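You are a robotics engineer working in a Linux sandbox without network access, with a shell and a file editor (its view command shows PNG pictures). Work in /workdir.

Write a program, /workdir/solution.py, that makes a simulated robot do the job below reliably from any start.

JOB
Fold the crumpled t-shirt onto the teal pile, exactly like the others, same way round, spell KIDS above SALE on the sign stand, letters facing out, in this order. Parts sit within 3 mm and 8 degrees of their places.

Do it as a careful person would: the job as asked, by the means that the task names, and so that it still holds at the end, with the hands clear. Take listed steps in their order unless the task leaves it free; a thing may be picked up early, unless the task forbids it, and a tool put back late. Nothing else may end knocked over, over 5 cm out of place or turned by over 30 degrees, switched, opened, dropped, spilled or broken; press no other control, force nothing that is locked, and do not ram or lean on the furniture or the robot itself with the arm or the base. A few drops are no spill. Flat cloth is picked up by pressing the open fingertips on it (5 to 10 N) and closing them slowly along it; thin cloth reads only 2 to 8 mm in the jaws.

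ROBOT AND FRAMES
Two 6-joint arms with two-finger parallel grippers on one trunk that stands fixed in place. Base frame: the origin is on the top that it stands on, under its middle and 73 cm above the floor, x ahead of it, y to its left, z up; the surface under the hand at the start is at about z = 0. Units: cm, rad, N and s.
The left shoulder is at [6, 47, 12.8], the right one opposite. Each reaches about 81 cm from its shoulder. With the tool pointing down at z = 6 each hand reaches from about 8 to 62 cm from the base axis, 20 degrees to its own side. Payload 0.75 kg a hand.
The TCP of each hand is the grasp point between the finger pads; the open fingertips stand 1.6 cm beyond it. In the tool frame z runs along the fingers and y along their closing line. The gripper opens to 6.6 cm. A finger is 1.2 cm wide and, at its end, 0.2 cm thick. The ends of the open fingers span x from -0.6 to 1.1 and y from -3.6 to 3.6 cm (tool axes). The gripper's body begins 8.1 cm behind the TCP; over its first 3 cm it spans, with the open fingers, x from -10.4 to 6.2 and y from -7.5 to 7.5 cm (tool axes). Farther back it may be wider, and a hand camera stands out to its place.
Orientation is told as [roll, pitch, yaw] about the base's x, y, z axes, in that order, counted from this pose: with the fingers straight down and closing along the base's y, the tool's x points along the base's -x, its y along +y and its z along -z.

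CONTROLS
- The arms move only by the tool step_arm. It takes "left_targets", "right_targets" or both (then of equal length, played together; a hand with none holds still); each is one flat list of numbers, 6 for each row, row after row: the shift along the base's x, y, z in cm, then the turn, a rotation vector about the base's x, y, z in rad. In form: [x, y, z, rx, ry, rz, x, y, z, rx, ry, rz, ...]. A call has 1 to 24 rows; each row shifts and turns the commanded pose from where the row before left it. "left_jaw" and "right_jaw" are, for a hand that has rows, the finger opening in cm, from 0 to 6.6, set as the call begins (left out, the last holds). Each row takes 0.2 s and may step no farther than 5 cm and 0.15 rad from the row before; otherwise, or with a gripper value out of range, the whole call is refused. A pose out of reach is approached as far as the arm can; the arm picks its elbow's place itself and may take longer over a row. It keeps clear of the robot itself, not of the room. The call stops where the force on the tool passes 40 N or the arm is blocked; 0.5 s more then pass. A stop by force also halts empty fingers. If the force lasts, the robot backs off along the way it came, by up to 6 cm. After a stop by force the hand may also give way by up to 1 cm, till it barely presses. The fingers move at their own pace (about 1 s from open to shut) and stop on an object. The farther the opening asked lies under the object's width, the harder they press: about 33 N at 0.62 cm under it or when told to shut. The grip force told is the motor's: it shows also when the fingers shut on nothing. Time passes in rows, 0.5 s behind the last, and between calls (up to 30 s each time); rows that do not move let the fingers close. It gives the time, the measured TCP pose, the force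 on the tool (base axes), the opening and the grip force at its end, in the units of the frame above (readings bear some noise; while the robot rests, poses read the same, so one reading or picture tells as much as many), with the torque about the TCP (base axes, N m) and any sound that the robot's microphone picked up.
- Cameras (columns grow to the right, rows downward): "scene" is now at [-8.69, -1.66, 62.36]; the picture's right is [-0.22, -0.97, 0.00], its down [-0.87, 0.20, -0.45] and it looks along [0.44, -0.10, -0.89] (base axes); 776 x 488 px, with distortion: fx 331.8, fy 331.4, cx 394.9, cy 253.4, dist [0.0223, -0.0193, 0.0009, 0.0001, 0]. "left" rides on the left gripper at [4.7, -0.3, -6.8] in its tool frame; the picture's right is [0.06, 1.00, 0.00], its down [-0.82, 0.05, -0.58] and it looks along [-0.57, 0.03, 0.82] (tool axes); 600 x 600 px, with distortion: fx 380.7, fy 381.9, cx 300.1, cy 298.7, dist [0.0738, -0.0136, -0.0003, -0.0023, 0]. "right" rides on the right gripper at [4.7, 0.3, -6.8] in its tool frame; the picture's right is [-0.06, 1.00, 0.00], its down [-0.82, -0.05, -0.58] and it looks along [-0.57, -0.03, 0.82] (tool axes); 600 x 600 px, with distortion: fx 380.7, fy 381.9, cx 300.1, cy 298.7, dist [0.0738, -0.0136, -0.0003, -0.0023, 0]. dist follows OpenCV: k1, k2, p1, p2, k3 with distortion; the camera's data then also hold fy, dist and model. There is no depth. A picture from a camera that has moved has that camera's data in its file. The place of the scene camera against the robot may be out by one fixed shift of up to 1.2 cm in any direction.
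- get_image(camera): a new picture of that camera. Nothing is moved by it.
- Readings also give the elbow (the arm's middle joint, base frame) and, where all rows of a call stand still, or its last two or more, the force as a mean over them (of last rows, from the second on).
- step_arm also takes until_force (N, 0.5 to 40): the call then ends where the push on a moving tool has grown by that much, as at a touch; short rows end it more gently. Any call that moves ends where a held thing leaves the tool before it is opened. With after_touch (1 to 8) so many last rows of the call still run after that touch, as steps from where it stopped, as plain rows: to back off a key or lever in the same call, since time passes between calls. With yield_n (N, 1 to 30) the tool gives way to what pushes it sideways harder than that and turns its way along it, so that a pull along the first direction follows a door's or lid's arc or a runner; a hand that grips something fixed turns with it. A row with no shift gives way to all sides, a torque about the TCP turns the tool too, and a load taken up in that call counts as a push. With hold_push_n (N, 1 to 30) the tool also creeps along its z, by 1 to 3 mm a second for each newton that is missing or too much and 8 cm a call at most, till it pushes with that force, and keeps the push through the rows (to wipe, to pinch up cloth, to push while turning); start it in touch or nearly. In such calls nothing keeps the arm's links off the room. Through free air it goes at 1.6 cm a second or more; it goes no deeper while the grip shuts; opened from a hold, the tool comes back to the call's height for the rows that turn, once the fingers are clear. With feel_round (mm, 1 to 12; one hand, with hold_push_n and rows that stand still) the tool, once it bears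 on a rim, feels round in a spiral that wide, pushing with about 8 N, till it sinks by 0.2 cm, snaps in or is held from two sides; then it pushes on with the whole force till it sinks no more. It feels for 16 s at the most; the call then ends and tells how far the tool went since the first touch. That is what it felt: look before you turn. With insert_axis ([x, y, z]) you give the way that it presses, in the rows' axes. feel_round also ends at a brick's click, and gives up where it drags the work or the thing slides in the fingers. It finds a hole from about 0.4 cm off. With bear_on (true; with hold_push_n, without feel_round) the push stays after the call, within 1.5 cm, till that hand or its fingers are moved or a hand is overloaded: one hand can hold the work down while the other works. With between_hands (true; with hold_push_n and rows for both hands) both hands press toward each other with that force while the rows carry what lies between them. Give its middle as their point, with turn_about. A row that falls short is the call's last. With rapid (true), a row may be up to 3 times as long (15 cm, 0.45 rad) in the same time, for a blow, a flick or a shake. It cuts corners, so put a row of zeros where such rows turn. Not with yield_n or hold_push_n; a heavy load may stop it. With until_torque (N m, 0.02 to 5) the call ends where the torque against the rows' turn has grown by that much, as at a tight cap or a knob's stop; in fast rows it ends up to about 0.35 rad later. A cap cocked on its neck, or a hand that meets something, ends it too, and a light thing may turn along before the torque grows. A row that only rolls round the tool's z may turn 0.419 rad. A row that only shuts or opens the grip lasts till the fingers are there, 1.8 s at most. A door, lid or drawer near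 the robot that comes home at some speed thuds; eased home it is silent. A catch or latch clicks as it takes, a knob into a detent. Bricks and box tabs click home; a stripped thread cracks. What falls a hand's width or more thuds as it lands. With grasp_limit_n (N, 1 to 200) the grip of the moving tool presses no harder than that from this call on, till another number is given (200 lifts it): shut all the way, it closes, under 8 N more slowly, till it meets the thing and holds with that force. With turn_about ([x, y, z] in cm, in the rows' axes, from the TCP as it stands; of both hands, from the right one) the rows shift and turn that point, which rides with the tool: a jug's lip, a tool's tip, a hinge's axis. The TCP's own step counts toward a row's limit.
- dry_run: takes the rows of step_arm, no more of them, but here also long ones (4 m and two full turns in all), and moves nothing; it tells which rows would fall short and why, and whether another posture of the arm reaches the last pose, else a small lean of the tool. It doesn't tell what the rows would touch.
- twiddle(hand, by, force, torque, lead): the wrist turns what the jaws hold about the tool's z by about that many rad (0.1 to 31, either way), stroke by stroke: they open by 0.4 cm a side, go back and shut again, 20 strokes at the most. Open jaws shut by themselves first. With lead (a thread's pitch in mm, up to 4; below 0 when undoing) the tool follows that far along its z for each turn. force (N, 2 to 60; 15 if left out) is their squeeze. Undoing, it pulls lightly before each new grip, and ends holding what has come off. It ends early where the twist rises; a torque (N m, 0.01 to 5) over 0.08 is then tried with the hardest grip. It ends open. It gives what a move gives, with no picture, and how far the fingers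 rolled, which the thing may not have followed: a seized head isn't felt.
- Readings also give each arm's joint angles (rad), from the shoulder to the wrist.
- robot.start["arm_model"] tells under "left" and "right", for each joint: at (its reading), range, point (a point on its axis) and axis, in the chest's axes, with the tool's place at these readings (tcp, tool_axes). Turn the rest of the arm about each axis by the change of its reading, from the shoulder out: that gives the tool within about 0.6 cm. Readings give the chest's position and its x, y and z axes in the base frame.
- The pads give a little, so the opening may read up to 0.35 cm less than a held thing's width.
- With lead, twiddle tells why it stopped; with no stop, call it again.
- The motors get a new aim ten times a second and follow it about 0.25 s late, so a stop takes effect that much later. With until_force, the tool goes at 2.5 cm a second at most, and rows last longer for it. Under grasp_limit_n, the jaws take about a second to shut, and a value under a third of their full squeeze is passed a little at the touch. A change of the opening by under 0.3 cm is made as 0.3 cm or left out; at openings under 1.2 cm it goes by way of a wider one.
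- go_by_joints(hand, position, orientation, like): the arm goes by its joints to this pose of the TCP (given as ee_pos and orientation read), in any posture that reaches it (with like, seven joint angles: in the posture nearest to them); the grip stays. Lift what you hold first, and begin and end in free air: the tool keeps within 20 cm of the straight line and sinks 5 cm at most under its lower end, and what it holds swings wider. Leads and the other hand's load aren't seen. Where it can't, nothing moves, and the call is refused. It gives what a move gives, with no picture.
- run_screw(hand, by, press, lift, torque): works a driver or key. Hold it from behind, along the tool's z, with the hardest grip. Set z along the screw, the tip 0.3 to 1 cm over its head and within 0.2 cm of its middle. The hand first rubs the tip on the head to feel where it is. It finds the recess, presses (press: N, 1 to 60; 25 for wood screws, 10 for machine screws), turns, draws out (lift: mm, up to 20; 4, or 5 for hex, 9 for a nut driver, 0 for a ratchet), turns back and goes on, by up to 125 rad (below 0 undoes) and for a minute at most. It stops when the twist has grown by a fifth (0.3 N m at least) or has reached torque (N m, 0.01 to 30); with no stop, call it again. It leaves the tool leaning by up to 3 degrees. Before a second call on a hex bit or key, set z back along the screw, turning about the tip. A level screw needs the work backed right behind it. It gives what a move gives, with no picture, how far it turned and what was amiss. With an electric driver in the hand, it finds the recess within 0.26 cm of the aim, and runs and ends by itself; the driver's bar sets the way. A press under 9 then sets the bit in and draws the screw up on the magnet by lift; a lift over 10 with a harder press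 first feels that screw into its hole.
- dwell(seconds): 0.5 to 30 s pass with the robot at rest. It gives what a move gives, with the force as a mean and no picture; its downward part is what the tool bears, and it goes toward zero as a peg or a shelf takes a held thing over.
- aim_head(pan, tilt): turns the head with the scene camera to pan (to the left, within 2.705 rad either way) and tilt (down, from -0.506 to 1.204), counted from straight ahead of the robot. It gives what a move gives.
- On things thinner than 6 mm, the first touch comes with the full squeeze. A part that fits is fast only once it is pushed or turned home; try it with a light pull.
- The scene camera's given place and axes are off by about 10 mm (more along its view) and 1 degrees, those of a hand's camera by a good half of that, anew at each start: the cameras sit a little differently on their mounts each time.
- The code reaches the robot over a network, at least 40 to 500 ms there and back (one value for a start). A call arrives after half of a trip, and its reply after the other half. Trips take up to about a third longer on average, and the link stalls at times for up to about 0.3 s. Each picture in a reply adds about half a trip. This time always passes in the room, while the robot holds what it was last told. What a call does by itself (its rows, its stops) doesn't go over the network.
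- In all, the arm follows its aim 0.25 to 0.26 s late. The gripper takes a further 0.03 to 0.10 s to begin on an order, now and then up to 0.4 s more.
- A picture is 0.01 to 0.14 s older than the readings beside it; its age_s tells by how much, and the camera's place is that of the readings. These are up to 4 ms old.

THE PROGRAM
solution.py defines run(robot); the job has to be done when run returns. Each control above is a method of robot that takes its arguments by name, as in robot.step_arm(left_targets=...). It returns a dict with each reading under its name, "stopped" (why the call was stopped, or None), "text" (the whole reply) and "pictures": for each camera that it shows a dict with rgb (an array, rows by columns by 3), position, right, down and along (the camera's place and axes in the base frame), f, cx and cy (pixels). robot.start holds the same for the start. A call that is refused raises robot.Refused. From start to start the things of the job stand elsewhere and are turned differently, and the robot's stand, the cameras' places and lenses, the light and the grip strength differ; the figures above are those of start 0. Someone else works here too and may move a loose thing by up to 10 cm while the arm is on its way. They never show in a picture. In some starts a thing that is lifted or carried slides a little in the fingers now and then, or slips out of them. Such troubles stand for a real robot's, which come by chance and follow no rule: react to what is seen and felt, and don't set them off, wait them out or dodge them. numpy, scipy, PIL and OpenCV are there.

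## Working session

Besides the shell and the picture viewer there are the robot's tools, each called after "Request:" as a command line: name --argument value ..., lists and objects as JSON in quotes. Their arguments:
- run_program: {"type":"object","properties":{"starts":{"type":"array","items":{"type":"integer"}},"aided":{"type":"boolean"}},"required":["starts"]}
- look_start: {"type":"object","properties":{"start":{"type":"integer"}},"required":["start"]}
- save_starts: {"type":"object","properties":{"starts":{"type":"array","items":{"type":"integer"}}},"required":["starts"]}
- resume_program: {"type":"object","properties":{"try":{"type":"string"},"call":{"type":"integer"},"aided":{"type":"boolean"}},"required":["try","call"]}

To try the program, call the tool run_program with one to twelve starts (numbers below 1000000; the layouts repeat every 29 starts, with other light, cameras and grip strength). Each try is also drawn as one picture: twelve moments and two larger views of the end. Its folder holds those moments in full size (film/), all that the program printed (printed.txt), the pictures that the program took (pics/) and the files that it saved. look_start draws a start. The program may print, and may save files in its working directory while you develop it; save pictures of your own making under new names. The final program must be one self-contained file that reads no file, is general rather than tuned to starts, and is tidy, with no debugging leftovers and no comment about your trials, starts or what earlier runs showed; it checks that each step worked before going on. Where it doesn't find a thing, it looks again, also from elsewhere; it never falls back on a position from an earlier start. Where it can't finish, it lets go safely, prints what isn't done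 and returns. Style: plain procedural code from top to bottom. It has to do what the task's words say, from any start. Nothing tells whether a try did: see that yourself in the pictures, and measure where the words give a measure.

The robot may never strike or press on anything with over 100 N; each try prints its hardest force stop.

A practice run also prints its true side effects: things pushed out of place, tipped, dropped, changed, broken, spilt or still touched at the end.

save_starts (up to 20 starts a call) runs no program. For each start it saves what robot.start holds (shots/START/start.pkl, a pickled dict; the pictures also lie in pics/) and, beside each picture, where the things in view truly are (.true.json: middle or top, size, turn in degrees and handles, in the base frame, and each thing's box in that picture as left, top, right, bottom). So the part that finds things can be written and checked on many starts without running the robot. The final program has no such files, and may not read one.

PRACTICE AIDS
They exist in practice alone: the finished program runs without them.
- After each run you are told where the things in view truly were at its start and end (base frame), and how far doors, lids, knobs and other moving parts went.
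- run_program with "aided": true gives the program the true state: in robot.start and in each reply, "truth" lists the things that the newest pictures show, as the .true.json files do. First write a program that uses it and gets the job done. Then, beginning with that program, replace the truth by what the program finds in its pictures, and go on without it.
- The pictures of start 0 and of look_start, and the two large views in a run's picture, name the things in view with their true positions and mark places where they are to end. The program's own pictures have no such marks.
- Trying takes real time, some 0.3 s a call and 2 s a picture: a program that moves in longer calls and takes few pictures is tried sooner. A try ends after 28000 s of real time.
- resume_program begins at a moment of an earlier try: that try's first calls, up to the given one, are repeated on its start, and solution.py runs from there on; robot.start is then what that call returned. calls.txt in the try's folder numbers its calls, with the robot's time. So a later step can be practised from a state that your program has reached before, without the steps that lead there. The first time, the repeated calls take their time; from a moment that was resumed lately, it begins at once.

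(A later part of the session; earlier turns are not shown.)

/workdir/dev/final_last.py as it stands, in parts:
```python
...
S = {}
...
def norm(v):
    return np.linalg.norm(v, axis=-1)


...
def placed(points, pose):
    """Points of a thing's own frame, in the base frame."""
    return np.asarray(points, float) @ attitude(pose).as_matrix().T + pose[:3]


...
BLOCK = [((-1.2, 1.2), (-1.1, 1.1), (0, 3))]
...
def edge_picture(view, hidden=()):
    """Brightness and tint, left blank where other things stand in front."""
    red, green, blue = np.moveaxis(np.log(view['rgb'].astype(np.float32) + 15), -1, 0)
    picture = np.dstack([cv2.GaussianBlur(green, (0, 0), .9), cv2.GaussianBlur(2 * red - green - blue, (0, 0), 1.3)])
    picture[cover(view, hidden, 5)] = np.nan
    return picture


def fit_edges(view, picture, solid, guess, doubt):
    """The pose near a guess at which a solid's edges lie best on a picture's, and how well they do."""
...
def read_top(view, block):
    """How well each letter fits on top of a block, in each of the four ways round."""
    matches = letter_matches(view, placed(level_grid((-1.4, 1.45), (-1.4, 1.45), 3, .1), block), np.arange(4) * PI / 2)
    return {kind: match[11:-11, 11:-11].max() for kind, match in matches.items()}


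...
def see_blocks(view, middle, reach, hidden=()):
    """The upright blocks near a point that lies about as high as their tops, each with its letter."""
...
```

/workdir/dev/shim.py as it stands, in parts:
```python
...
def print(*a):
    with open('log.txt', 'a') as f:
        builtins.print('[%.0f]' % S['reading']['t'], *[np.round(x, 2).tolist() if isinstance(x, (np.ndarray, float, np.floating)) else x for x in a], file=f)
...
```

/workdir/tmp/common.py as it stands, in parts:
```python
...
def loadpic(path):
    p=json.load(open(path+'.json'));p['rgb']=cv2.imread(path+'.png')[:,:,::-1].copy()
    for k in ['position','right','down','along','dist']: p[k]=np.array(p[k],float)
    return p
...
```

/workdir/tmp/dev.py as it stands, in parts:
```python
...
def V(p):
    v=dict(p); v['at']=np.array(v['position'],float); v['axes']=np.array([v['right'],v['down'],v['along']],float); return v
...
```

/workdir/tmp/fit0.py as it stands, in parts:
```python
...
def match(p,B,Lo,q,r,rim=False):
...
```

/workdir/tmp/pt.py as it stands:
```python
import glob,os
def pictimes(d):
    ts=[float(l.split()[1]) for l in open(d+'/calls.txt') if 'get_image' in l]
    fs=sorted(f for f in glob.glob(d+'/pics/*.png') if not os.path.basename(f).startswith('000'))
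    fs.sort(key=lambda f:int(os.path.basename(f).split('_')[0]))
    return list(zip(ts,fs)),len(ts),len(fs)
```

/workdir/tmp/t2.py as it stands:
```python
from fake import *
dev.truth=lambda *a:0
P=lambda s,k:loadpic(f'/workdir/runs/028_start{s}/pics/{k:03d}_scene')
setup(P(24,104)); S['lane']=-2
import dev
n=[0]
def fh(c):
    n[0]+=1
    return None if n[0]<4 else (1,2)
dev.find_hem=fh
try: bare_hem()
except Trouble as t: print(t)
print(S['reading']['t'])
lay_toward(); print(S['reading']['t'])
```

View /workdir/tmp/m.png

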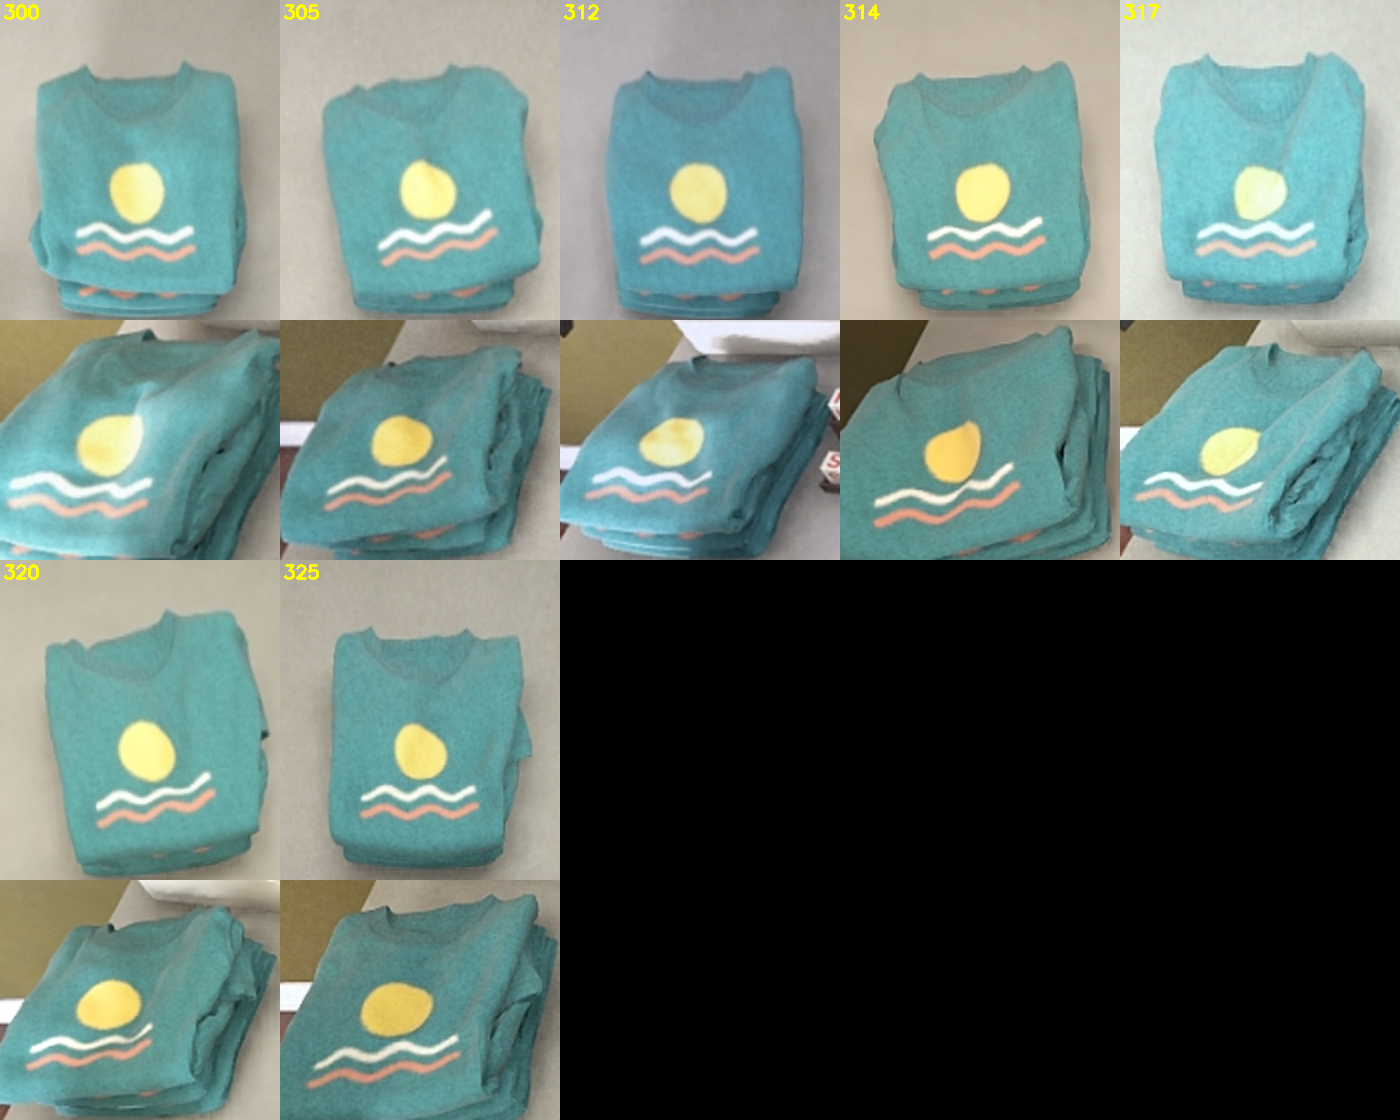

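```bash
cd /workdir; ls runs/072_start300 runs/073_start328 | head -40; cat tmp/q.py; ls tmp/*.py | tr '\n' ' '; sed -n 1315,1400p solution.py
```

```text
runs/072_start300:
S.pkl
calls.txt
film
film.png
pics
printed.txt
solution.py

runs/073_start328:
S.pkl
calls.txt
film
film.png
log.txt
pics
printed.txt
solution.py
from rp import *
P=[p for p in pictimes('/workdir/runs/072_start328')[0] if 'right' in p[1] and p[0]>100]
ims=[]
for t,f in P:
    v=V(loadpic(f[:-4])); h=handpose(v,RIGHT)
    if h[1]<-25 and t<850:
        im=cv2.resize(v['rgb'],(170,170),interpolation=cv2.INTER_AREA); im=(255*(im/255.)**.7).astype(np.uint8)
        cv2.putText(im,f'{t:.0f} {h[0]:.0f},{h[1]:.0f},{h[2]:.0f}',(2,164),0,.4,(255,255,0)); ims.append(im)
ims=ims[-54:]
while len(ims)%9: ims.append(0*ims[0])
Image.fromarray(np.vstack([np.hstack(ims[i:i+9]) for i in range(0,len(ims),9)])).save('m.png')
tmp/a1.py tmp/b1.py tmp/b2.py tmp/b3.py tmp/b4.py tmp/b5.py tmp/c1.py tmp/cl.py tmp/common.py tmp/dev.py tmp/dry.py tmp/f3.py tmp/f4.py tmp/fake.py tmp/fin.py tmp/fin2.py tmp/fit0.py tmp/fit1.py tmp/h1.py tmp/h2.py tmp/h3.py tmp/hp.py tmp/lastp.py tmp/lays.py tmp/mk.py tmp/mont.py tmp/n1.py tmp/n2.py tmp/n3.py tmp/n4.py tmp/n5.py tmp/n6.py tmp/n7.py tmp/n8.py tmp/n9.py tmp/nips.py tmp/pt.py tmp/q.py tmp/raw.py tmp/rp.py tmp/s1.py tmp/sh4.py tmp/show.py tmp/stack.py tmp/t.py tmp/t10.py tmp/t11.py tmp/t12.py tmp/t2.py tmp/t3.py tmp/t4.py tmp/t5.py tmp/t6.py tmp/tl.py tmp/top.py tmp/tops.py tmp/tops2.py tmp/topz.py tmp/wid.py     view = look(RIGHT)
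    picture = edge_picture(view, finger_shapes(RIGHT))
    found, match = max((fit_edges(view, picture, BLOCK, shifted(block, [x, y, 0]), doubt * np.array([1, 1, 1, .15, .09, .09]))
                        for x in starts for y in starts), key=lambda fit: fit[1])
    fits = read_top(view, found)
    if match > .5 and max(fits.values()) < max(.8, fits[letter, 0] + .2):
        return view, found
    # The arm's readings are off by a different amount in each posture, so the block may show some way off.
    for seen, found in see_blocks(view, placed([0, 0, 3], block), 4.5, finger_shapes(RIGHT)):
        turn = wrap(found[3] - block[3], PI if letter in 'SI' else 2 * PI)
        if seen == letter and abs(turn) < .3:
            return view, np.r_[found[:3], block[3] + turn, found[4:]]
    raise Trouble('the block is not where it was')


def approach_block(letter, block):
    """Comes near a block from its front or its back, to see which it is. Gives the block's pose."""
    side = np.sign(local([20, -20, 0], block)[1])
    rise([RIGHT], 14)
    move(RIGHT, over_block(upright(*block[:4]), [0, 7.5 * side, 9]), jaw=OPEN)
    view, block = follow_block(letter, block, (-1.3, 0, 1.3), .5)
    return shifted(block, [0, 0, 0], PI * (letter in 'SI' and facing(view, block) < 0))


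def grip_block(letter, block):
    """Takes a block by its front and back. Gives its pose in the hand."""
    for attempt in range(5):
        hover = over_block(block, [0, 0, 3 if attempt else 3.5])
        # A fingertip that has sagged to the block's top would tip it over in moving sideways.
        if local(measured(RIGHT)[:3], block)[2] < BLOCK_GRIP[2] + 2.3:
            move(RIGHT, S['aim'][RIGHT] + 2 * UP, step=2)
        move(RIGHT, *[hover + 3.2 * UP] * (attempt == 0), hover, step=3, jaw=3.5)
        settle([RIGHT], .2)
        _, block = follow_block(letter, block, (0,), .4)
        off = local(measured(RIGHT)[:3], block) - BLOCK_GRIP
        if abs(off[0]) < .3 and abs(off[1]) < .25:
            break
    S['aim'][RIGHT][:3] = measured(RIGHT)[:3]
    if not move(RIGHT, S['aim'][RIGHT] - off[2] * UP, step=1):
        raise Trouble('the fingers do not go down beside the block')
    settle([RIGHT], .3, 1)
    hold([RIGHT], 1, 0)
    if abs(width(RIGHT) - 2.1) > .35:
        raise Trouble('the block is not in the grip')
    return upright(*-BLOCK_GRIP, PI * (np.cos(block[3] - hover[3]) < 0))


def block_in_hand(view, held):
    """The pose of the block in the hand; it may have slid or tipped between the fingers."""
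    if width(RIGHT) < 1.7:
        raise Trouble('the block has slipped out')
    picture, hand = edge_picture(view), measured(RIGHT)
    guesses = [carried(held, np.r_[0, 0, -1, 0, 0, 0], np.r_[0, 0, -1, 0, tip, 0]) for tip in (0, -.25, .25)]
    block, match = max((fit_edges(view, picture, BLOCK, carried(guess, NOWHERE, hand), np.array([.3, .3, .4, .02, .07, .07])) for guess in guesses),
                       key=lambda fit: fit[1])
    if match < .5:
        raise Trouble('the block does not sit well in the hand')
    return carried(block, hand, NOWHERE)


def off_pocket(view, block, doubt):
    """Finds the stand in a view, and gives a block's pose from the next pocket."""
    picture = edge_picture(view, finger_shapes(RIGHT) + [placed(corners(BLOCK[0]), block)])
    stand, match = fit_edges(view, picture, STAND + set_blocks(), S['stand'], doubt * np.array([1, 1, 1, .07, .06, .06]))
    off = carried(block, shifted(stand, POCKETS[S['set']]), NOWHERE)
    if match < .5:
        raise Trouble('the hand does not see the stand')
    S['stand'] = stand
    return np.r_[off[:3], wrap(off[3]), off[4:]]


def sight_block(held, doubt=.3):
    view = look(RIGHT)
    held = block_in_hand(view, held)
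    return held, off_pocket(view, carried(held, NOWHERE, measured(RIGHT)), doubt)


def over_pocket(held, height):
    """The pose of the hand that has its block at a height over the next pocket."""
    return wrist_roll(carried(NOWHERE, held, shifted(S['stand'], POCKETS[S['set']] + [0, 0, height])))


def set_block(held):
    """Stands the held block in the next pocket and lets go. Gives its pose, as seen from just above."""
    rise([RIGHT], 13, step=2.5)
    high = over_pocket(held, 11 - POCKETS[S['set']][2])
```

```bash
cd /workdir; cat tmp/fin.py; tail -5 runs/072_start300/log.txt | cut -c1-300; ls -la runs/072_start300/*.* 
```

```text
from dev import *
from pt import pictimes
from PIL import Image
cols=[]
for d in sorted(glob.glob('/workdir/runs/%s_start*'%sys.argv[1])):
    if 'Done' not in open(d+'/printed.txt').read(): continue
    if len(sys.argv)>2 and d[-3:] not in sys.argv[2:]: continue
    S.update(pickle.load(open(d+'/S.pkl','rb')))
    P,a,b=pictimes(d)
    first=[i for i,p in enumerate(P) if 'right' in p[1] and p[0]>100][0]
    sc=[p for p in P[:first] if 'scene' in p[1]]
    # last picture with the print high in front
    front=None
    for p in sc[::-1]:
        v=V(loadpic(p[1][:-4])); a=see_print(v,np.array([27,S['lane']]),6)
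        if a is not None and abs(a[1]-S['lane'])<5: front=(v,a); break
    v,a=front
    im1=flip(sample(v,level_grid(a[0]+np.array([-16,16]),a[1]+np.array([-14,14]),5.5,.1)))[:320,:280]
    v=V(loadpic([p for p in P if 'scene' in p[1]][-1][1][:-4])); pile=see_pile(v,30,6)
    if pile is None: pile=np.array([31,46.])
    u=project(v,[pile[0],pile[1],4]).astype(int); rgb=np.pad(v['rgb'],((100,100),(100,100),(0,0)))
    im2=cv2.resize(rgb[u[1]+100-60:u[1]+100+60,u[0]+100-70:u[0]+100+70],None,fx=2,fy=2,interpolation=cv2.INTER_CUBIC)
    im=np.vstack([im1,im2]); im=(255*(im/255.)**.8).astype(np.uint8); cv2.putText(im,d[-3:],(3,18),0,.6,(255,255,0),2); cols.append(im)
while len(cols)%5: cols.append(0*cols[0])
Image.fromarray(np.vstack([np.hstack(cols[i:i+5]) for i in range(0,len(cols),5)])).save('m.png')
-rw-r--r-- 1 agent agent     577 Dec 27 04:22 runs/072_start300/S.pkl
-rw-r--r-- 1 agent agent   19601 Jan  1  1970 runs/072_start300/calls.txt
-rw-r--r-- 1 agent agent 1321692 Jan  1  1970 runs/072_start300/film.png
-rw-r--r-- 1 agent agent      65 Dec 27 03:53 runs/072_start300/printed.txt
-rw-r--r-- 1 agent agent   67211 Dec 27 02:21 runs/072_start300/solution.pytail: cannot open 'runs/072_start300/log.txt' for reading: No such file or directory
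```

```bash
cd /workdir/tmp; sed -e 's/072_start328/073_start328/' -e 's/p\[0\]>100/p[0]>438/' -e 's/h\[1\]<-25 and t<850/t<470/' -e 's/(170,170)/(450,450)/' -e 's/(2,164),0,.4/(4,440),0,.8/' -e 's/%9/%3/' -e 's/i+9/i+3/' -e 's/len(ims),9/len(ims),3/' q.py > q2.py; timeout 100 python q2.py; cd ..; grep -nE "^ *[0-9]+" runs/073_start328/calls.txt | awk '{print}' | grep -E " 4(3[89]|4[0-9]|5[0-6])\." | cut -c1-220 | head -40; head -3 runs/073_start328/calls.txt; for s in runs/072_start*; do echo $s; cat $s/printed.txt; done
```

```text
351:351 438.9 s step_arm
352:352 439.0 s get_image
353:353 440.4 s step_arm
354:354 443.0 s step_arm
355:355 443.1 s get_image
356:356 444.9 s step_arm
357:357 445.7 s step_arm
358:358 445.8 s get_image
359:359 446.7 s step_arm
360:360 447.5 s step_arm
361:361 447.6 s get_image
362:362 448.9 s step_arm
363:363 449.7 s step_arm
364:364 450.7 s step_arm
365:365 452.5 s step_arm
366:366 455.5 s step_arm
367:367 455.6 s get_image
1 1.2 s aim_head
2 2.8 s step_arm
3 2.9 s get_image
runs/072_start300
the fold is not neat
the block does not go into its pocket
Done.
runs/072_start302
the hem does not come to lie open
the fold is not neat
the hem does not come to lie open
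the hem does not come to lie open
the fold is not neat
the hem does not come to lie open
the shirt cannot be spread
Stopped: the shirt is not folded onto the pile. Not done: fold the shirt onto the pile, spell the sign, put the sign back and check it.
runs/072_start305
the hem does not come to lie open
Done.
runs/072_start307
the block is not where it was
the block is not where it was
the block is not where it was
the block is not where it was
the block is not where it was
Stopped: the letter A is not set. Not done: spell the sign, put the sign back and check it.
runs/072_start309
the hem does not come to lie open
the stand is not in the grip
the stand is not in the grip
the stand is not in the grip
the stand is not in the grip
Stopped: the stand cannot be moved. Not done: put the sign back and check it.
runs/072_start312
the hem does not come to lie open
the block is not where it was
Done.
runs/072_start314
the stand is not where it was
Done.
runs/072_start317
Done.
runs/072_start320
the cloth cannot be picked up
the block is not where it was
the block is not where it was
Done.
runs/072_start322
Stopped: the stand cannot be moved. Not done: fold the shirt onto the pile, spell the sign, put the sign back and check it.
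runs/072_start325
the hem does not come to lie open
the block is not where it was
Done.
runs/072_start328
the block is not where it was
the block is not where it was
the block is not where it was
the block is not where it was
the block is not where it was
the block is not where it was
the block is not where it was
the block is not where it was
Stopped: the letter L is not set. Not done: spell the sign, put the sign back and check it.
```

View /workdir/tmp/m.png

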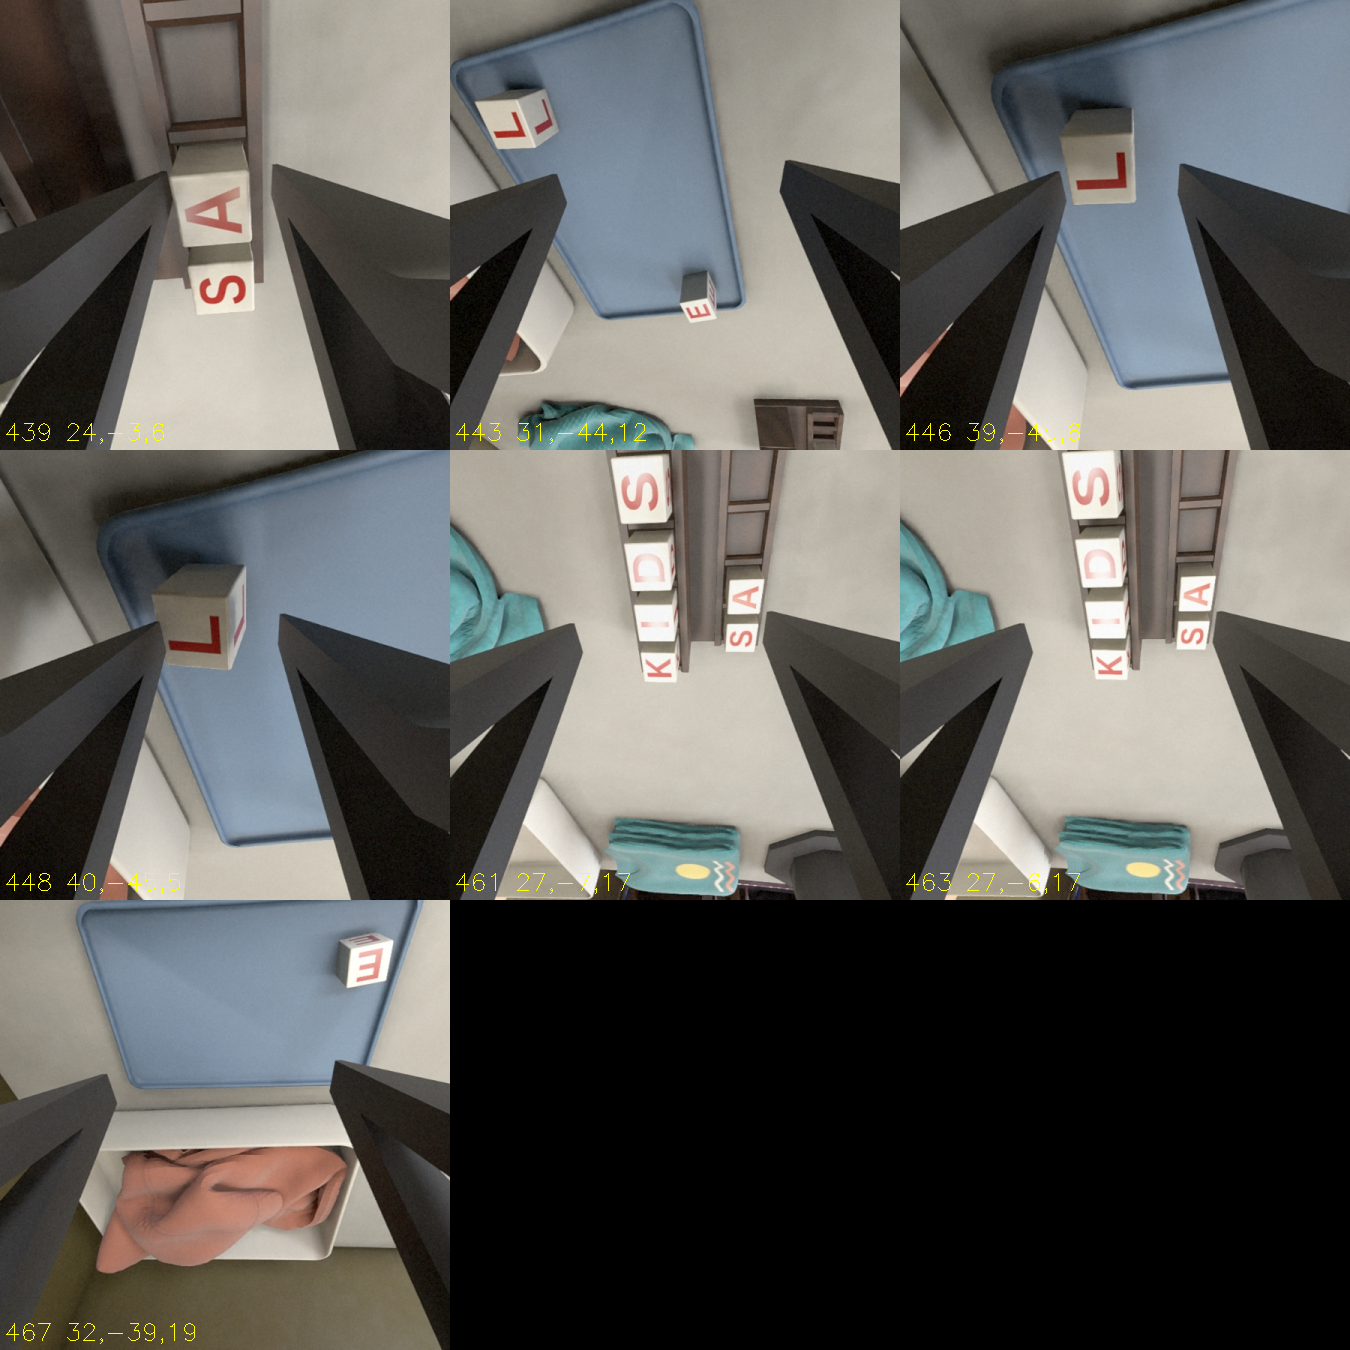

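```bash
cd /workdir; cat tmp/rp.py; cat dev/t2.py; cat dev/shim.py; grep -n "def see_blocks" -A42 solution.py; grep -n "def follow_block" -B1 -A22 src/*.py; grep -n "^BLOCK" solution.py; sed -n '/^def spell/,$p' solution.py; nproc
```

```text
from dev import *
import dev
from pt import pictimes
from PIL import Image
def pic(s,n):
    d=f'/workdir/runs/072_start{s}'; S.update(pickle.load(open(d+'/S.pkl','rb')))
    return V(loadpic(glob.glob(d+f'/pics/{n:03d}_*.png')[0][:-4]))
def handpose(v,h):
    sg=SIDE[h]; r=np.array([.06*sg,1,0]); dn=np.array([-.82,.05*sg,-.58]); al=np.array([-.57,.03*sg,.82])
    A=np.array([r,dn,al]); u,_,w=np.linalg.svd(v['axes'].T@A); R=u@w
    p=v['at']-R@np.array([4.7,-.3*sg,-6.8]); return pose_of(p,Rot.from_matrix(R@np.diag([-1,1,-1])),azimuth(h,p))
if __name__=='__main__':
    for n in (48,71,94,118): print('322',n,see_stand(pic(322,n)))
    S['set']=8
    for n in (715,770,824): print('309',n,see_stand(pic(309,n)))
    P=pictimes('/workdir/runs/072_start309')[0]
    for t,f in P[-34:-14]:
        if 'left' in f: print(309,round(t),f[-12:],handpose(V(loadpic(f[:-4])),LEFT))
    for n in (495,498,501): print(307,n,handpose(pic(307,n),RIGHT))
    for n in (679,682,686,696,699,702,712,715,717): print(328,n,handpose(pic(328,n),RIGHT))
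    ims=[]
    for s,n,L,g in ((307,495,'A',None),(307,498,'A',0),(307,501,'A',0),(307,485,'A',0),(328,712,'L',None),(328,715,'L',0),(328,717,'L',0),(328,702,'L',0)):
        v=pic(s,n); c=np.array([35.7,-34.1,3.3]) if s==307 else np.array([40.4,-46.3,3.1])
        for l,p in see_blocks(v,c,7):
            if l==L:
                b,m=fit_edges(v,edge_picture(v),BLOCK,p,.4*np.array([1,1,1,.15,.09,.09])); f=read_top(v,b)
                print(s,n,l,b,round(m,2),round(f[L,0],2),round(max(f.values()),2))
        ims.append(cv2.resize(v['rgb'],(380,380)))
    Image.fromarray(np.vstack([np.hstack(ims[:4]),np.hstack(ims[4:])])).save('m.png')


def run(robot):
    init(robot)
    try:
        calibrate()
        S['pile'] = pile_home = find(see_pile, 'the pile')
        S['tray'] = find(see_tray, 'the tray')
        S['lane'] = np.clip(S['tray'][:, 1].max() + 25, -4, 2.5)
        stand_home = find(see_stand, 'the stand')
        print('pile', S['pile'], 'lane', S['lane'], 'stand', stand_home); dump(); truth('folded teal t-shirt')
        carry_stand(STAND_ASIDE, (20, 23), 5.5)
        take_tip(LEFT, lambda cells, size: tip_toward(cells, 2.8, size), above=14)
        move(LEFT, (*S['aim'][LEFT][:2], 14), (42, S['lane'] + 6, 48), (59, S['lane'] + 6, 42), (60, S['lane'] + 6, 8))
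        let_go([LEFT])
        spell()
        read_sign(carry_stand(stand_home, STAND_AT_HAND[:2]))
        print('Done.')
    except (Trouble, robot.Refused) as trouble:
        print('Stopped', trouble)
    dump()


import builtins, pickle, time
class Late(Exception): pass
def print(*a):
    with open('log.txt', 'a') as f:
        builtins.print('[%.0f]' % S['reading']['t'], *[np.round(x, 2).tolist() if isinstance(x, (np.ndarray, float, np.floating)) else x for x in a], file=f)
log = print
_send = send
def send(rows, jaw=None, **options):
    if S['reading']['t'] > S.get('until', 1e9):
        raise Late
    r = _send(rows, jaw, **options)
    extra = [l.split('can: ')[-1][:70] for l in r['text'].split('\n') if 'out of reach' in l or 'sound' in l]
    if r['stopped'] and 'force' in r['stopped']:
        builtins.print(r['text'], file=open('stops.txt', 'a'))
    if r['stopped'] or extra:
        log('STOP', (r['stopped'] or '').replace('the force on the tool passed its limit', 'F').split('(the readings')[0], extra, *[measured(h) for h in rows])
    return r
def show(tag, *hs):
    r = S['reading']
    for h in hs:
        log(tag, h, measured(h), 'w', r[h + '_width'], 'F', r[h + '_wrist_force'], 'aim', S['aim'][h][:3])
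def truth(*names):
    T = S['robot'].get_image(camera='scene').get('truth') or []
    for t in T:
        if t['name'] in names:
            log('TRUE', t['name'][:6], {k: v for k, v in t.items() if k not in ('name', 'size', 'box', 'foot_top_z')})
    return T
def init(robot):
    S.update(robot=robot, reading=robot.start, aim={}, fix={}, set=0)
    S['aim'].update({h: measured(h) for h in HANDS})
def dump(name='S.pkl'):
    pickle.dump({k: v for k, v in S.items() if k not in ('robot', 'reading', 'aim')}, open(name, 'wb'))
1260:def see_blocks(view, middle, reach, hidden=()):
1261-    """The upright blocks near a point that lies about as high as their tops, each with its letter."""
1262-    grid = middle + level_grid((-reach, reach), (-reach, reach), 0, .1)
1263-    matches = letter_matches(view, grid, np.arange(36) * PI / 18)
1264-    best, picture, found = np.max(list(matches.values()), 0), edge_picture(view, hidden), []
1265-    for i, j in np.argwhere((best > .66) & (best == cv2.dilate(best, np.ones((21, 21))))):
1266-        _, roll = max(matches, key=lambda kind: matches[kind][i, j])
1267-        block, match = fit_edges(view, picture, BLOCK, upright(*grid[i, j] - [0, 0, 3], roll), np.array([.4, .4, .6, .08, .06, .06]))
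1268-        fits = read_top(view, block)
1269-        letter, roll = max(fits, key=fits.get)
1270-        rival = max(fits[kind] for kind in fits if kind[0] != letter)
1271-        if match > .45 and fits[letter, roll] > max(.8, rival + .12) and all(norm((block - other)[:2]) > 1 for _, other in found):
1272-            found.append((letter, shifted(block, [0, 0, 0], roll)))
1273-    # The letter on a block's front can pass for the top of another block.
1274-    outlines = [cover(view, [placed(corners(BLOCK[0]), pose)]) for _, pose in found]
1275-    return [(letter, pose) for letter, pose in found if sample(view, placed([[[0, 0, 3]]], pose), sum(outlines)) < 1.5]
1276-
1277-
1278-# ---------------------------------------------------------------- spelling the sign
1279-
1280-WORDS = 'KIDS' 'SALE'
1281-STAND_AT_HAND = upright(26, -3.5, 0, PI / 2)
1282-BLOCK_GRIP = np.array([0, 0, 3.2])
1283-LOOKOUTS = ((-6, 0), (-15, -3), (-2, -7), (-3, 8), (-15, -11), (-13, 14), (-24, 0), (-3, 22), (-18, 30), (0, 36))
1284-
1285-
1286-def find_block(letter):
1287-    """Looks over the tray and round it from one place after another, till a letter shows."""
1288-    for offset in LOOKOUTS:
1289-        if letter in S['blocks']:
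1290-            break
1291-        spot = S['tray'].mean(0) + offset
1292-        rise([RIGHT], 14)
1293-        move(RIGHT, (*spot, 19, 0), jaw=OPEN)
1294-        for seen, pose in see_blocks(look(RIGHT), np.r_[spot + [4, 0], 3.3], 14, finger_shapes(RIGHT)):
1295-            if (abs(local(pose[:3], S['stand'])[:2]) > [7, 5]).any():
1296-                S['blocks'].setdefault(seen, pose)
1297-    if letter not in S['blocks']:
1298-        raise Trouble('cannot find the letter ' + letter)
1299-    return S['blocks'].pop(letter)
1300-
1301-
1302-def wrist_roll(pose):
src/h_sign.py-38-
src/h_sign.py:39:def follow_block(letter, block, starts, doubt):
src/h_sign.py-40-    """Looks at a block that should be near a pose. Gives the view and the block's pose."""
src/h_sign.py-41-    view = look(RIGHT)
src/h_sign.py-42-    picture = edge_picture(view, finger_shapes(RIGHT))
src/h_sign.py-43-    found, match = max((fit_edges(view, picture, BLOCK, shifted(block, [x, y, 0]), doubt * np.array([1, 1, 1, .15, .09, .09]))
src/h_sign.py-44-                        for x in starts for y in starts), key=lambda fit: fit[1])
src/h_sign.py-45-    fits = read_top(view, found)
src/h_sign.py-46-    print('hover', found, match, fits[letter, 0], max(fits.values()), local(measured(RIGHT)[:3], found)) #dbg
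src/h_sign.py-47-    if match > .5 and max(fits.values()) < max(.8, fits[letter, 0] + .2):
src/h_sign.py-48-        return view, found
src/h_sign.py-49-    # The arm's readings are off by a different amount in each posture, so the block may show some way off.
src/h_sign.py-50-    for seen, found in see_blocks(view, placed([0, 0, 3], block), 4.5, finger_shapes(RIGHT)):
src/h_sign.py-51-        turn = wrap(found[3] - block[3], PI if letter in 'SI' else 2 * PI)
src/h_sign.py-52-        print('refound', seen, found, turn) #dbg
src/h_sign.py-53-        if seen == letter and abs(turn) < .3:
src/h_sign.py-54-            return view, np.r_[found[:3], block[3] + turn, found[4:]]
src/h_sign.py-55-    raise Trouble('the block is not where it was')
src/h_sign.py-56-
src/h_sign.py-57-
src/h_sign.py-58-def approach_block(letter, block):
src/h_sign.py-59-    """Comes near a block from its front or its back, to see which it is. Gives the block's pose."""
src/h_sign.py-60-    side = np.sign(local([20, -20, 0], block)[1])
src/h_sign.py-61-    rise([RIGHT], 14)
385:BLOCK = [((-1.2, 1.2), (-1.1, 1.1), (0, 3))]
1282:BLOCK_GRIP = np.array([0, 0, 3.2])
def spell():
    """Sets the letters one by one, and takes a fresh look at everything where a step fails."""
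    sure = False
    for letter in WORDS:
        for _ in range(6):
            try:
                if not sure:
                    survey_stand()
                seat_block(letter, grip_block(letter, approach_block(letter, find_block(letter))))
                sure = True
                break
            except Trouble as trouble:
                print(trouble)
                put_block_aside()
                sure = False
        else:
            raise Trouble('the letter %s is not set' % letter)
        S['set'] += 1
    rise([RIGHT], 16, step=2.5)
    park([RIGHT])


def read_sign(stand):
    """Checks that each letter stands in its pocket, the right way round."""
    stand = over_stand(LEFT, stand, roll_for(LEFT, stand, stand[3] + PI / 2))
    view = look(LEFT)
    park([LEFT])
    for letter, pocket in zip(WORDS, POCKETS):
        if read_top(view, shifted(stand, pocket))[letter, 0] < .55:
            raise Trouble('the letter %s does not show in its place' % letter)


# ---------------------------------------------------------------- the job

def run(robot):
    S.update(robot=robot, reading=robot.start, aim={}, fix={}, set=0, began=time.monotonic())
    S['aim'].update({h: measured(h) for h in HANDS})
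    to_do = ['fold the shirt onto the pile', 'spell the sign', 'put the sign back and check it']
    try:
        calibrate()
        S['pile'] = pile_home = find(see_pile, 'the pile')
        S['tray'] = find(see_tray, 'the tray')
        S['lane'] = np.clip(S['tray'][:, 1].max() + 25, -4, 2.5)
        stand_home = find(see_stand, 'the stand')
        carry_stand(STAND_ASIDE, (20, 23), 5.5)
        fold_shirt(pile_home)
        to_do.pop(0)
        spell()
        to_do.pop(0)
        read_sign(carry_stand(stand_home, STAND_AT_HAND[:2]))
        print('Done.')
    except (Trouble, robot.Refused) as trouble:
        print('Stopped: %s. Not done: %s.' % (trouble, ', '.join(to_do)))
        S['aim'].update({h: measured(h) for h in HANDS})
        put_block_aside()
        drop()
2
```

```bash
cd /workdir/tmp; cat > r1.py <<'E'
from rp import *
import re, json, time
def along(view, block, d):
    ray = view['at'] - placed([0,0,3], block)
    return np.r_[block[:3] + d*ray/norm(ray), block[3:]]
n=0
for d in sorted(glob.glob('/workdir/runs/073_start*')):
    S.update(pickle.load(open(d+'/S.pkl','rb')))
    P=[p for p in pictimes(d)[0] if 'right' in p[1]]
    prev=None; letter=None
    for line in open(d+'/log.txt'):
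        m=re.match(r'\[(\d+)\] LETTER (\w)',line)
        if m: letter=m.group(2)
        m=re.match(r'\[(\d+)\] hover (\[.*?\]) (\S+) (\S+) (\S+) (\[.*\])',line)
        if not m: continue
        t=int(m.group(1)); b=np.array(json.loads(m.group(2))); mt,rd,mx=map(float,m.group(3,4,5)); n+=1
        if rd<.6:
            f=min(P,key=lambda p:abs(p[0]-t))[1]; v=V(loadpic(f[:-4])); pic_=edge_picture(v)
            print(d[-3:],t,letter,b,mt,round(rd,2),round(mx,2),m.group(6))
            if prev is not None:
                for dd in (-1.2,1.2,2.4):
                    g,mm=fit_edges(v,pic_,BLOCK,along(v,prev,dd),.4*np.array([1,1,1,.15,.09,.09])); print('     ray',dd,g.round(2),round(mm,2),round(read_top(v,g)[letter,0],2))
                t0=time.time()
                for l,g in see_blocks(v,placed([0,0,3],prev),4.5): print('     see',l,g.round(2),round(time.time()-t0,1))
        prev=b
print(n)
E
timeout 170 python r1.py
```

```text
307 129 K [ 35.47 -43.91   0.24   1.77   0.03  -0.06] 0.43 -0.01 0.14 [0.66, 6.23, 13.39]
307 294 A [ 37.86 -35.1    0.52   9.61   0.07  -0.14] 0.24 0.03 0.39 [-0.17, 0.86, 6.63]
     ray -1.2 [ 38.09 -35.05  -0.87   9.59   0.05  -0.11] 0.27 0.15
     ray 1.2 [ 37.38 -35.18   1.66   9.59   0.06  -0.09] 0.35 0.02
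     ray 2.4 [ 37.07 -35.02   2.62   9.59   0.04  -0.09] 0.35 -0.02
     see A [ 36.98 -35.21   0.36   3.32   0.04  -0.08] 0.3
307 326 L [ 43.23 -40.67   0.52   1.49  -0.02  -0.07] 0.32 0.02 0.16 [-2.53, 7.05, 11.64]
     ray -1.2 [24.46 -0.88 -0.51  1.64  0.14 -0.05] 0.67 0.35
     ray 1.2 [24.91 -3.06  0.38  1.64  0.13 -0.05] 0.7 0.33
     ray 2.4 [25.16 -4.21  0.73  1.66  0.15 -0.05] 0.71 0.3
320 150 I [ 40.56 -45.87   0.47   1.41   0.06  -0.02] 0.87 0.55 0.96 [-0.36, 5.42, 12.23]
     ray -1.2 [28.07  3.8   4.24  1.59  0.04  0.01] 0.0 0.0
     ray 1.2 [28.71  1.35  4.25  1.6   0.04  0.01] 0.19 0.0
     ray 2.4 [28.74  0.17  4.52  1.6   0.04  0.01] 0.21 0.0
320 331 E [ 33.72 -29.5    0.47   1.71   0.06   0.01] 0.12 0.1 0.12 [-0.07, -0.13, 6.74]
     ray -1.2 [ 33.68 -28.57  -0.35   1.68   0.06   0.  ] 0.07 0.1
     ray 1.2 [ 33.78 -29.68   1.81   1.64   0.05   0.  ] 0.09 0.1
     ray 2.4 [ 33.7  -30.4    2.76   1.7    0.06   0.01] 0.11 0.09
325 322 L [ 39.8  -49.82  -0.07   1.4   -0.02   0.03] 0.05 0.04 0.05 [-0.03, 0.19, 6.74]
     ray -1.2 [ 39.55 -49.16  -1.11   1.39  -0.01   0.03] 0.06 0.04
     ray 1.2 [ 39.55 -50.24   1.     1.39  -0.01   0.03] 0.06 0.03
     ray 2.4 [ 39.56 -50.94   2.06   1.39  -0.02   0.04] 0.06 0.04
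328 180 D [ 32.39 -35.77  -0.32   1.44  -0.11  -0.01] 0.4 0.23 0.39 [-0.26, 0.69, 6.39]
     ray -1.2 [ 32.36 -35.34  -1.57   1.44  -0.11   0.01] 0.57 0.25
     ray 1.2 [ 32.57 -36.08   1.07   1.42  -0.12  -0.01] 0.64 0.75
     ray 2.4 [ 32.54 -36.15   1.27   1.42  -0.11  -0.  ] 0.8 0.81
328 205 D [ 32.4  -35.37  -0.46   1.44  -0.09   0.  ] 0.54 0.33 0.35 [-0.52, 0.47, 6.59]
     ray -1.2 [ 32.33 -35.39  -1.51   1.43  -0.08   0.02] 0.64 0.19
     ray 1.2 [ 32.48 -36.14   1.18   1.43  -0.1   -0.  ] 0.87 0.78
     ray 2.4 [ 32.48 -36.16   1.25   1.42  -0.1    0.  ] 0.86 0.78
328 228 S [ 39.1  -35.29  -0.63   1.65  -0.12  -0.01] 0.54 0.5 0.51 [-0.19, 0.83, 6.44]
     ray -1.2 [ 39.03 -35.21  -2.06   1.63  -0.1    0.01] 0.53 0.36
     ray 1.2 [ 39.44 -36.01   1.06   1.61  -0.11  -0.  ] 0.65 0.83
     ray 2.4 [ 39.43 -36.06   1.23   1.63  -0.1    0.  ] 0.82 0.82
328 229 S [ 39.53 -35.44  -0.98   1.64  -0.12   0.02] 0.45 0.11 0.43 [0.24, 0.48, 6.36]
     ray -1.2 [ 39.   -35.11  -1.81   1.6   -0.14  -0.03] 0.5 0.23
     ray 1.2 [ 39.44 -35.72   0.44   1.59  -0.15  -0.04] 0.47 0.2
     ray 2.4 [ 39.67 -36.02   1.58   1.61  -0.16  -0.01] 0.48 0.36
328 255 S [ 39.11 -35.29  -0.64   1.68  -0.1    0.01] 0.55 0.46 0.46 [0.01, 0.68, 6.52]
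     ray -1.2 [ 38.88 -34.08  -1.92   1.65  -0.11   0.03] 0.56 0.23
     ray 1.2 [ 39.41 -36.08   1.21   1.67  -0.1    0.01] 0.77 0.78
     ray 2.4 [ 39.42 -36.09   1.25   1.66  -0.09   0.01] 0.85 0.76
328 258 S [ 39.47 -35.55  -0.83   1.66  -0.12   0.03] 0.5 0.09 0.42 [0.39, 0.5, 6.14]
     ray -1.2 [ 39.05 -35.14  -1.9    1.61  -0.12   0.02] 0.49 0.19
     ray 1.2 [ 39.65 -36.23   0.15   1.67  -0.13   0.02] 0.42 0.13
     ray 2.4 [ 39.64 -36.1    1.6    1.63  -0.14   0.02] 0.56 0.65
328 259 S [ 39.32 -35.57  -0.76   1.67  -0.11   0.04] 0.43 0.06 0.41 [0.09, -0.16, 6.1]
     ray -1.2 [ 39.08 -34.76  -1.28   1.68  -0.1    0.02] 0.5 0.23
     ray 1.2 [ 39.77 -35.94   1.24   1.67  -0.11   0.01] 0.56 0.84
     ray 2.4 [ 39.77 -35.96   1.32   1.69  -0.1    0.01] 0.81 0.83
328 284 S [ 39.29 -35.03  -0.71   1.69  -0.09  -0.01] 0.58 0.51 0.59 [-0.41, 0.68, 6.61]
     ray -1.2 [ 39.05 -34.13  -1.92   1.67  -0.1    0.03] 0.58 0.3
     ray 1.2 [ 39.61 -36.07   1.18   1.69  -0.1    0.01] 0.78 0.76
     ray 2.4 [ 39.63 -36.07   1.2    1.68  -0.09   0.01] 0.84 0.77
328 287 S [ 39.65 -34.98  -0.84   1.66  -0.09  -0.04] 0.49 0.25 0.55 [-0.07, 0.46, 6.12]
     ray -1.2 [ 39.41 -34.33  -1.51   1.67  -0.11  -0.05] 0.51 0.13
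     ray 1.2 [ 39.86 -35.77   0.14   1.66  -0.1   -0.04] 0.51 0.33
     ray 2.4 [ 39.87 -36.07   1.57   1.66  -0.12  -0.01] 0.6 0.78
328 356 S [ 39.23 -30.86  -0.57   1.47  -0.09  -0.  ] 0.41 0.05 0.41 [-0.01, 0.45, 6.51]
     ray -1.2 [ 39.19 -30.4   -1.13   1.45  -0.1   -0.05] 0.53 0.35
     ray 1.2 [ 39.37 -31.11   1.33   1.44  -0.11   0.01] 0.83 0.9
     ray 2.4 [ 39.38 -31.13   1.36   1.44  -0.1    0.01] 0.81 0.9
328 393 S [ 39.2  -30.84  -0.76   1.44  -0.09   0.  ] 0.44 0.05 0.43 [-0.02, 0.49, 6.87]
     ray -1.2 [ 39.17 -30.36  -1.29   1.45  -0.11  -0.04] 0.56 0.36
     ray 1.2 [ 39.37 -31.14   1.29   1.42  -0.1    0.01] 0.84 0.88
     ray 2.4 [ 39.37 -31.14   1.29   1.43  -0.1    0.01] 0.86 0.89
328 422 A [ 32.41 -40.13   0.26   1.65  -0.11   0.02] 0.73 0.47 0.47 [0.46, 0.91, 6.0]
     ray -1.2 [ 32.23 -39.29  -1.78   1.62  -0.1    0.04] 0.53 0.37
     ray 1.2 [ 32.57 -40.98   1.15   1.63  -0.1    0.03] 0.73 0.48
     ray 2.4 [ 32.59 -40.98   1.16   1.63  -0.1    0.02] 0.77 0.48
328 446 L [ 39.31 -44.95  -0.85   1.44  -0.1    0.04] 0.63 0.41 0.55 [-0.03, 0.67, 6.68]
     ray -1.2 [ 39.29 -44.78  -1.81   1.42  -0.08   0.04] 0.61 0.55
     ray 1.2 [ 39.41 -45.86   1.12   1.43  -0.09   0.03] 0.82 0.93
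     ray 2.4 [ 39.4  -45.85   1.13   1.43  -0.1    0.04] 0.87 0.93
328 448 L [ 39.55 -45.09  -0.89   1.41  -0.08   0.05] 0.51 0.19 0.55 [0.13, 0.17, 6.1]
     ray -1.2 [ 39.22 -44.45  -2.08   1.42  -0.15   0.05] 0.46 0.22
     ray 1.2 [ 39.55 -45.59   0.17   1.42  -0.11   0.05] 0.46 0.18
     ray 2.4 [ 39.77 -45.92   1.42   1.37  -0.13   0.03] 0.5 0.86
328 592 L [ 25.68 -31.8    0.4    5.76  -0.01   0.12] 0.38 0.23 0.23 [-2.94, 8.62, 10.01]
     ray -1.2 [ 40.58 -46.12  -0.76   1.43  -0.1    0.04] 0.26 0.05
     ray 1.2 [ 39.19 -44.49   0.32   1.39  -0.09   0.06] 0.24 0.01
     ray 2.4 [ 38.68 -43.37   0.72   1.45  -0.09   0.04] 0.23 0.07
328 615 L [ 25.69 -32.27  -0.12   5.72  -0.01   0.08] 0.39 0.19 0.19 [-3.34, 8.62, 10.89]
     ray -1.2 [ 25.58 -32.36  -0.42   5.76  -0.04   0.13] 0.43 0.22
     ray 1.2 [ 25.45 -31.4    1.32   5.76  -0.02   0.09] 0.42 0.22
     ray 2.4 [ 25.5  -30.47   2.69   5.77  -0.02   0.12] 0.39 0.2
328 638 L [ 25.69 -32.15  -0.07   5.75  -0.04   0.08] 0.36 0.2 0.2 [-3.36, 8.37, 10.77]
     ray -1.2 [ 25.67 -32.5   -1.36   5.74  -0.03   0.04] 0.41 0.43
     ray 1.2 [ 25.5  -31.73   0.93   5.72  -0.03   0.07] 0.47 0.27
     ray 2.4 [ 25.12 -30.93   2.02   5.74  -0.01   0.05] 0.48 0.41
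258
```

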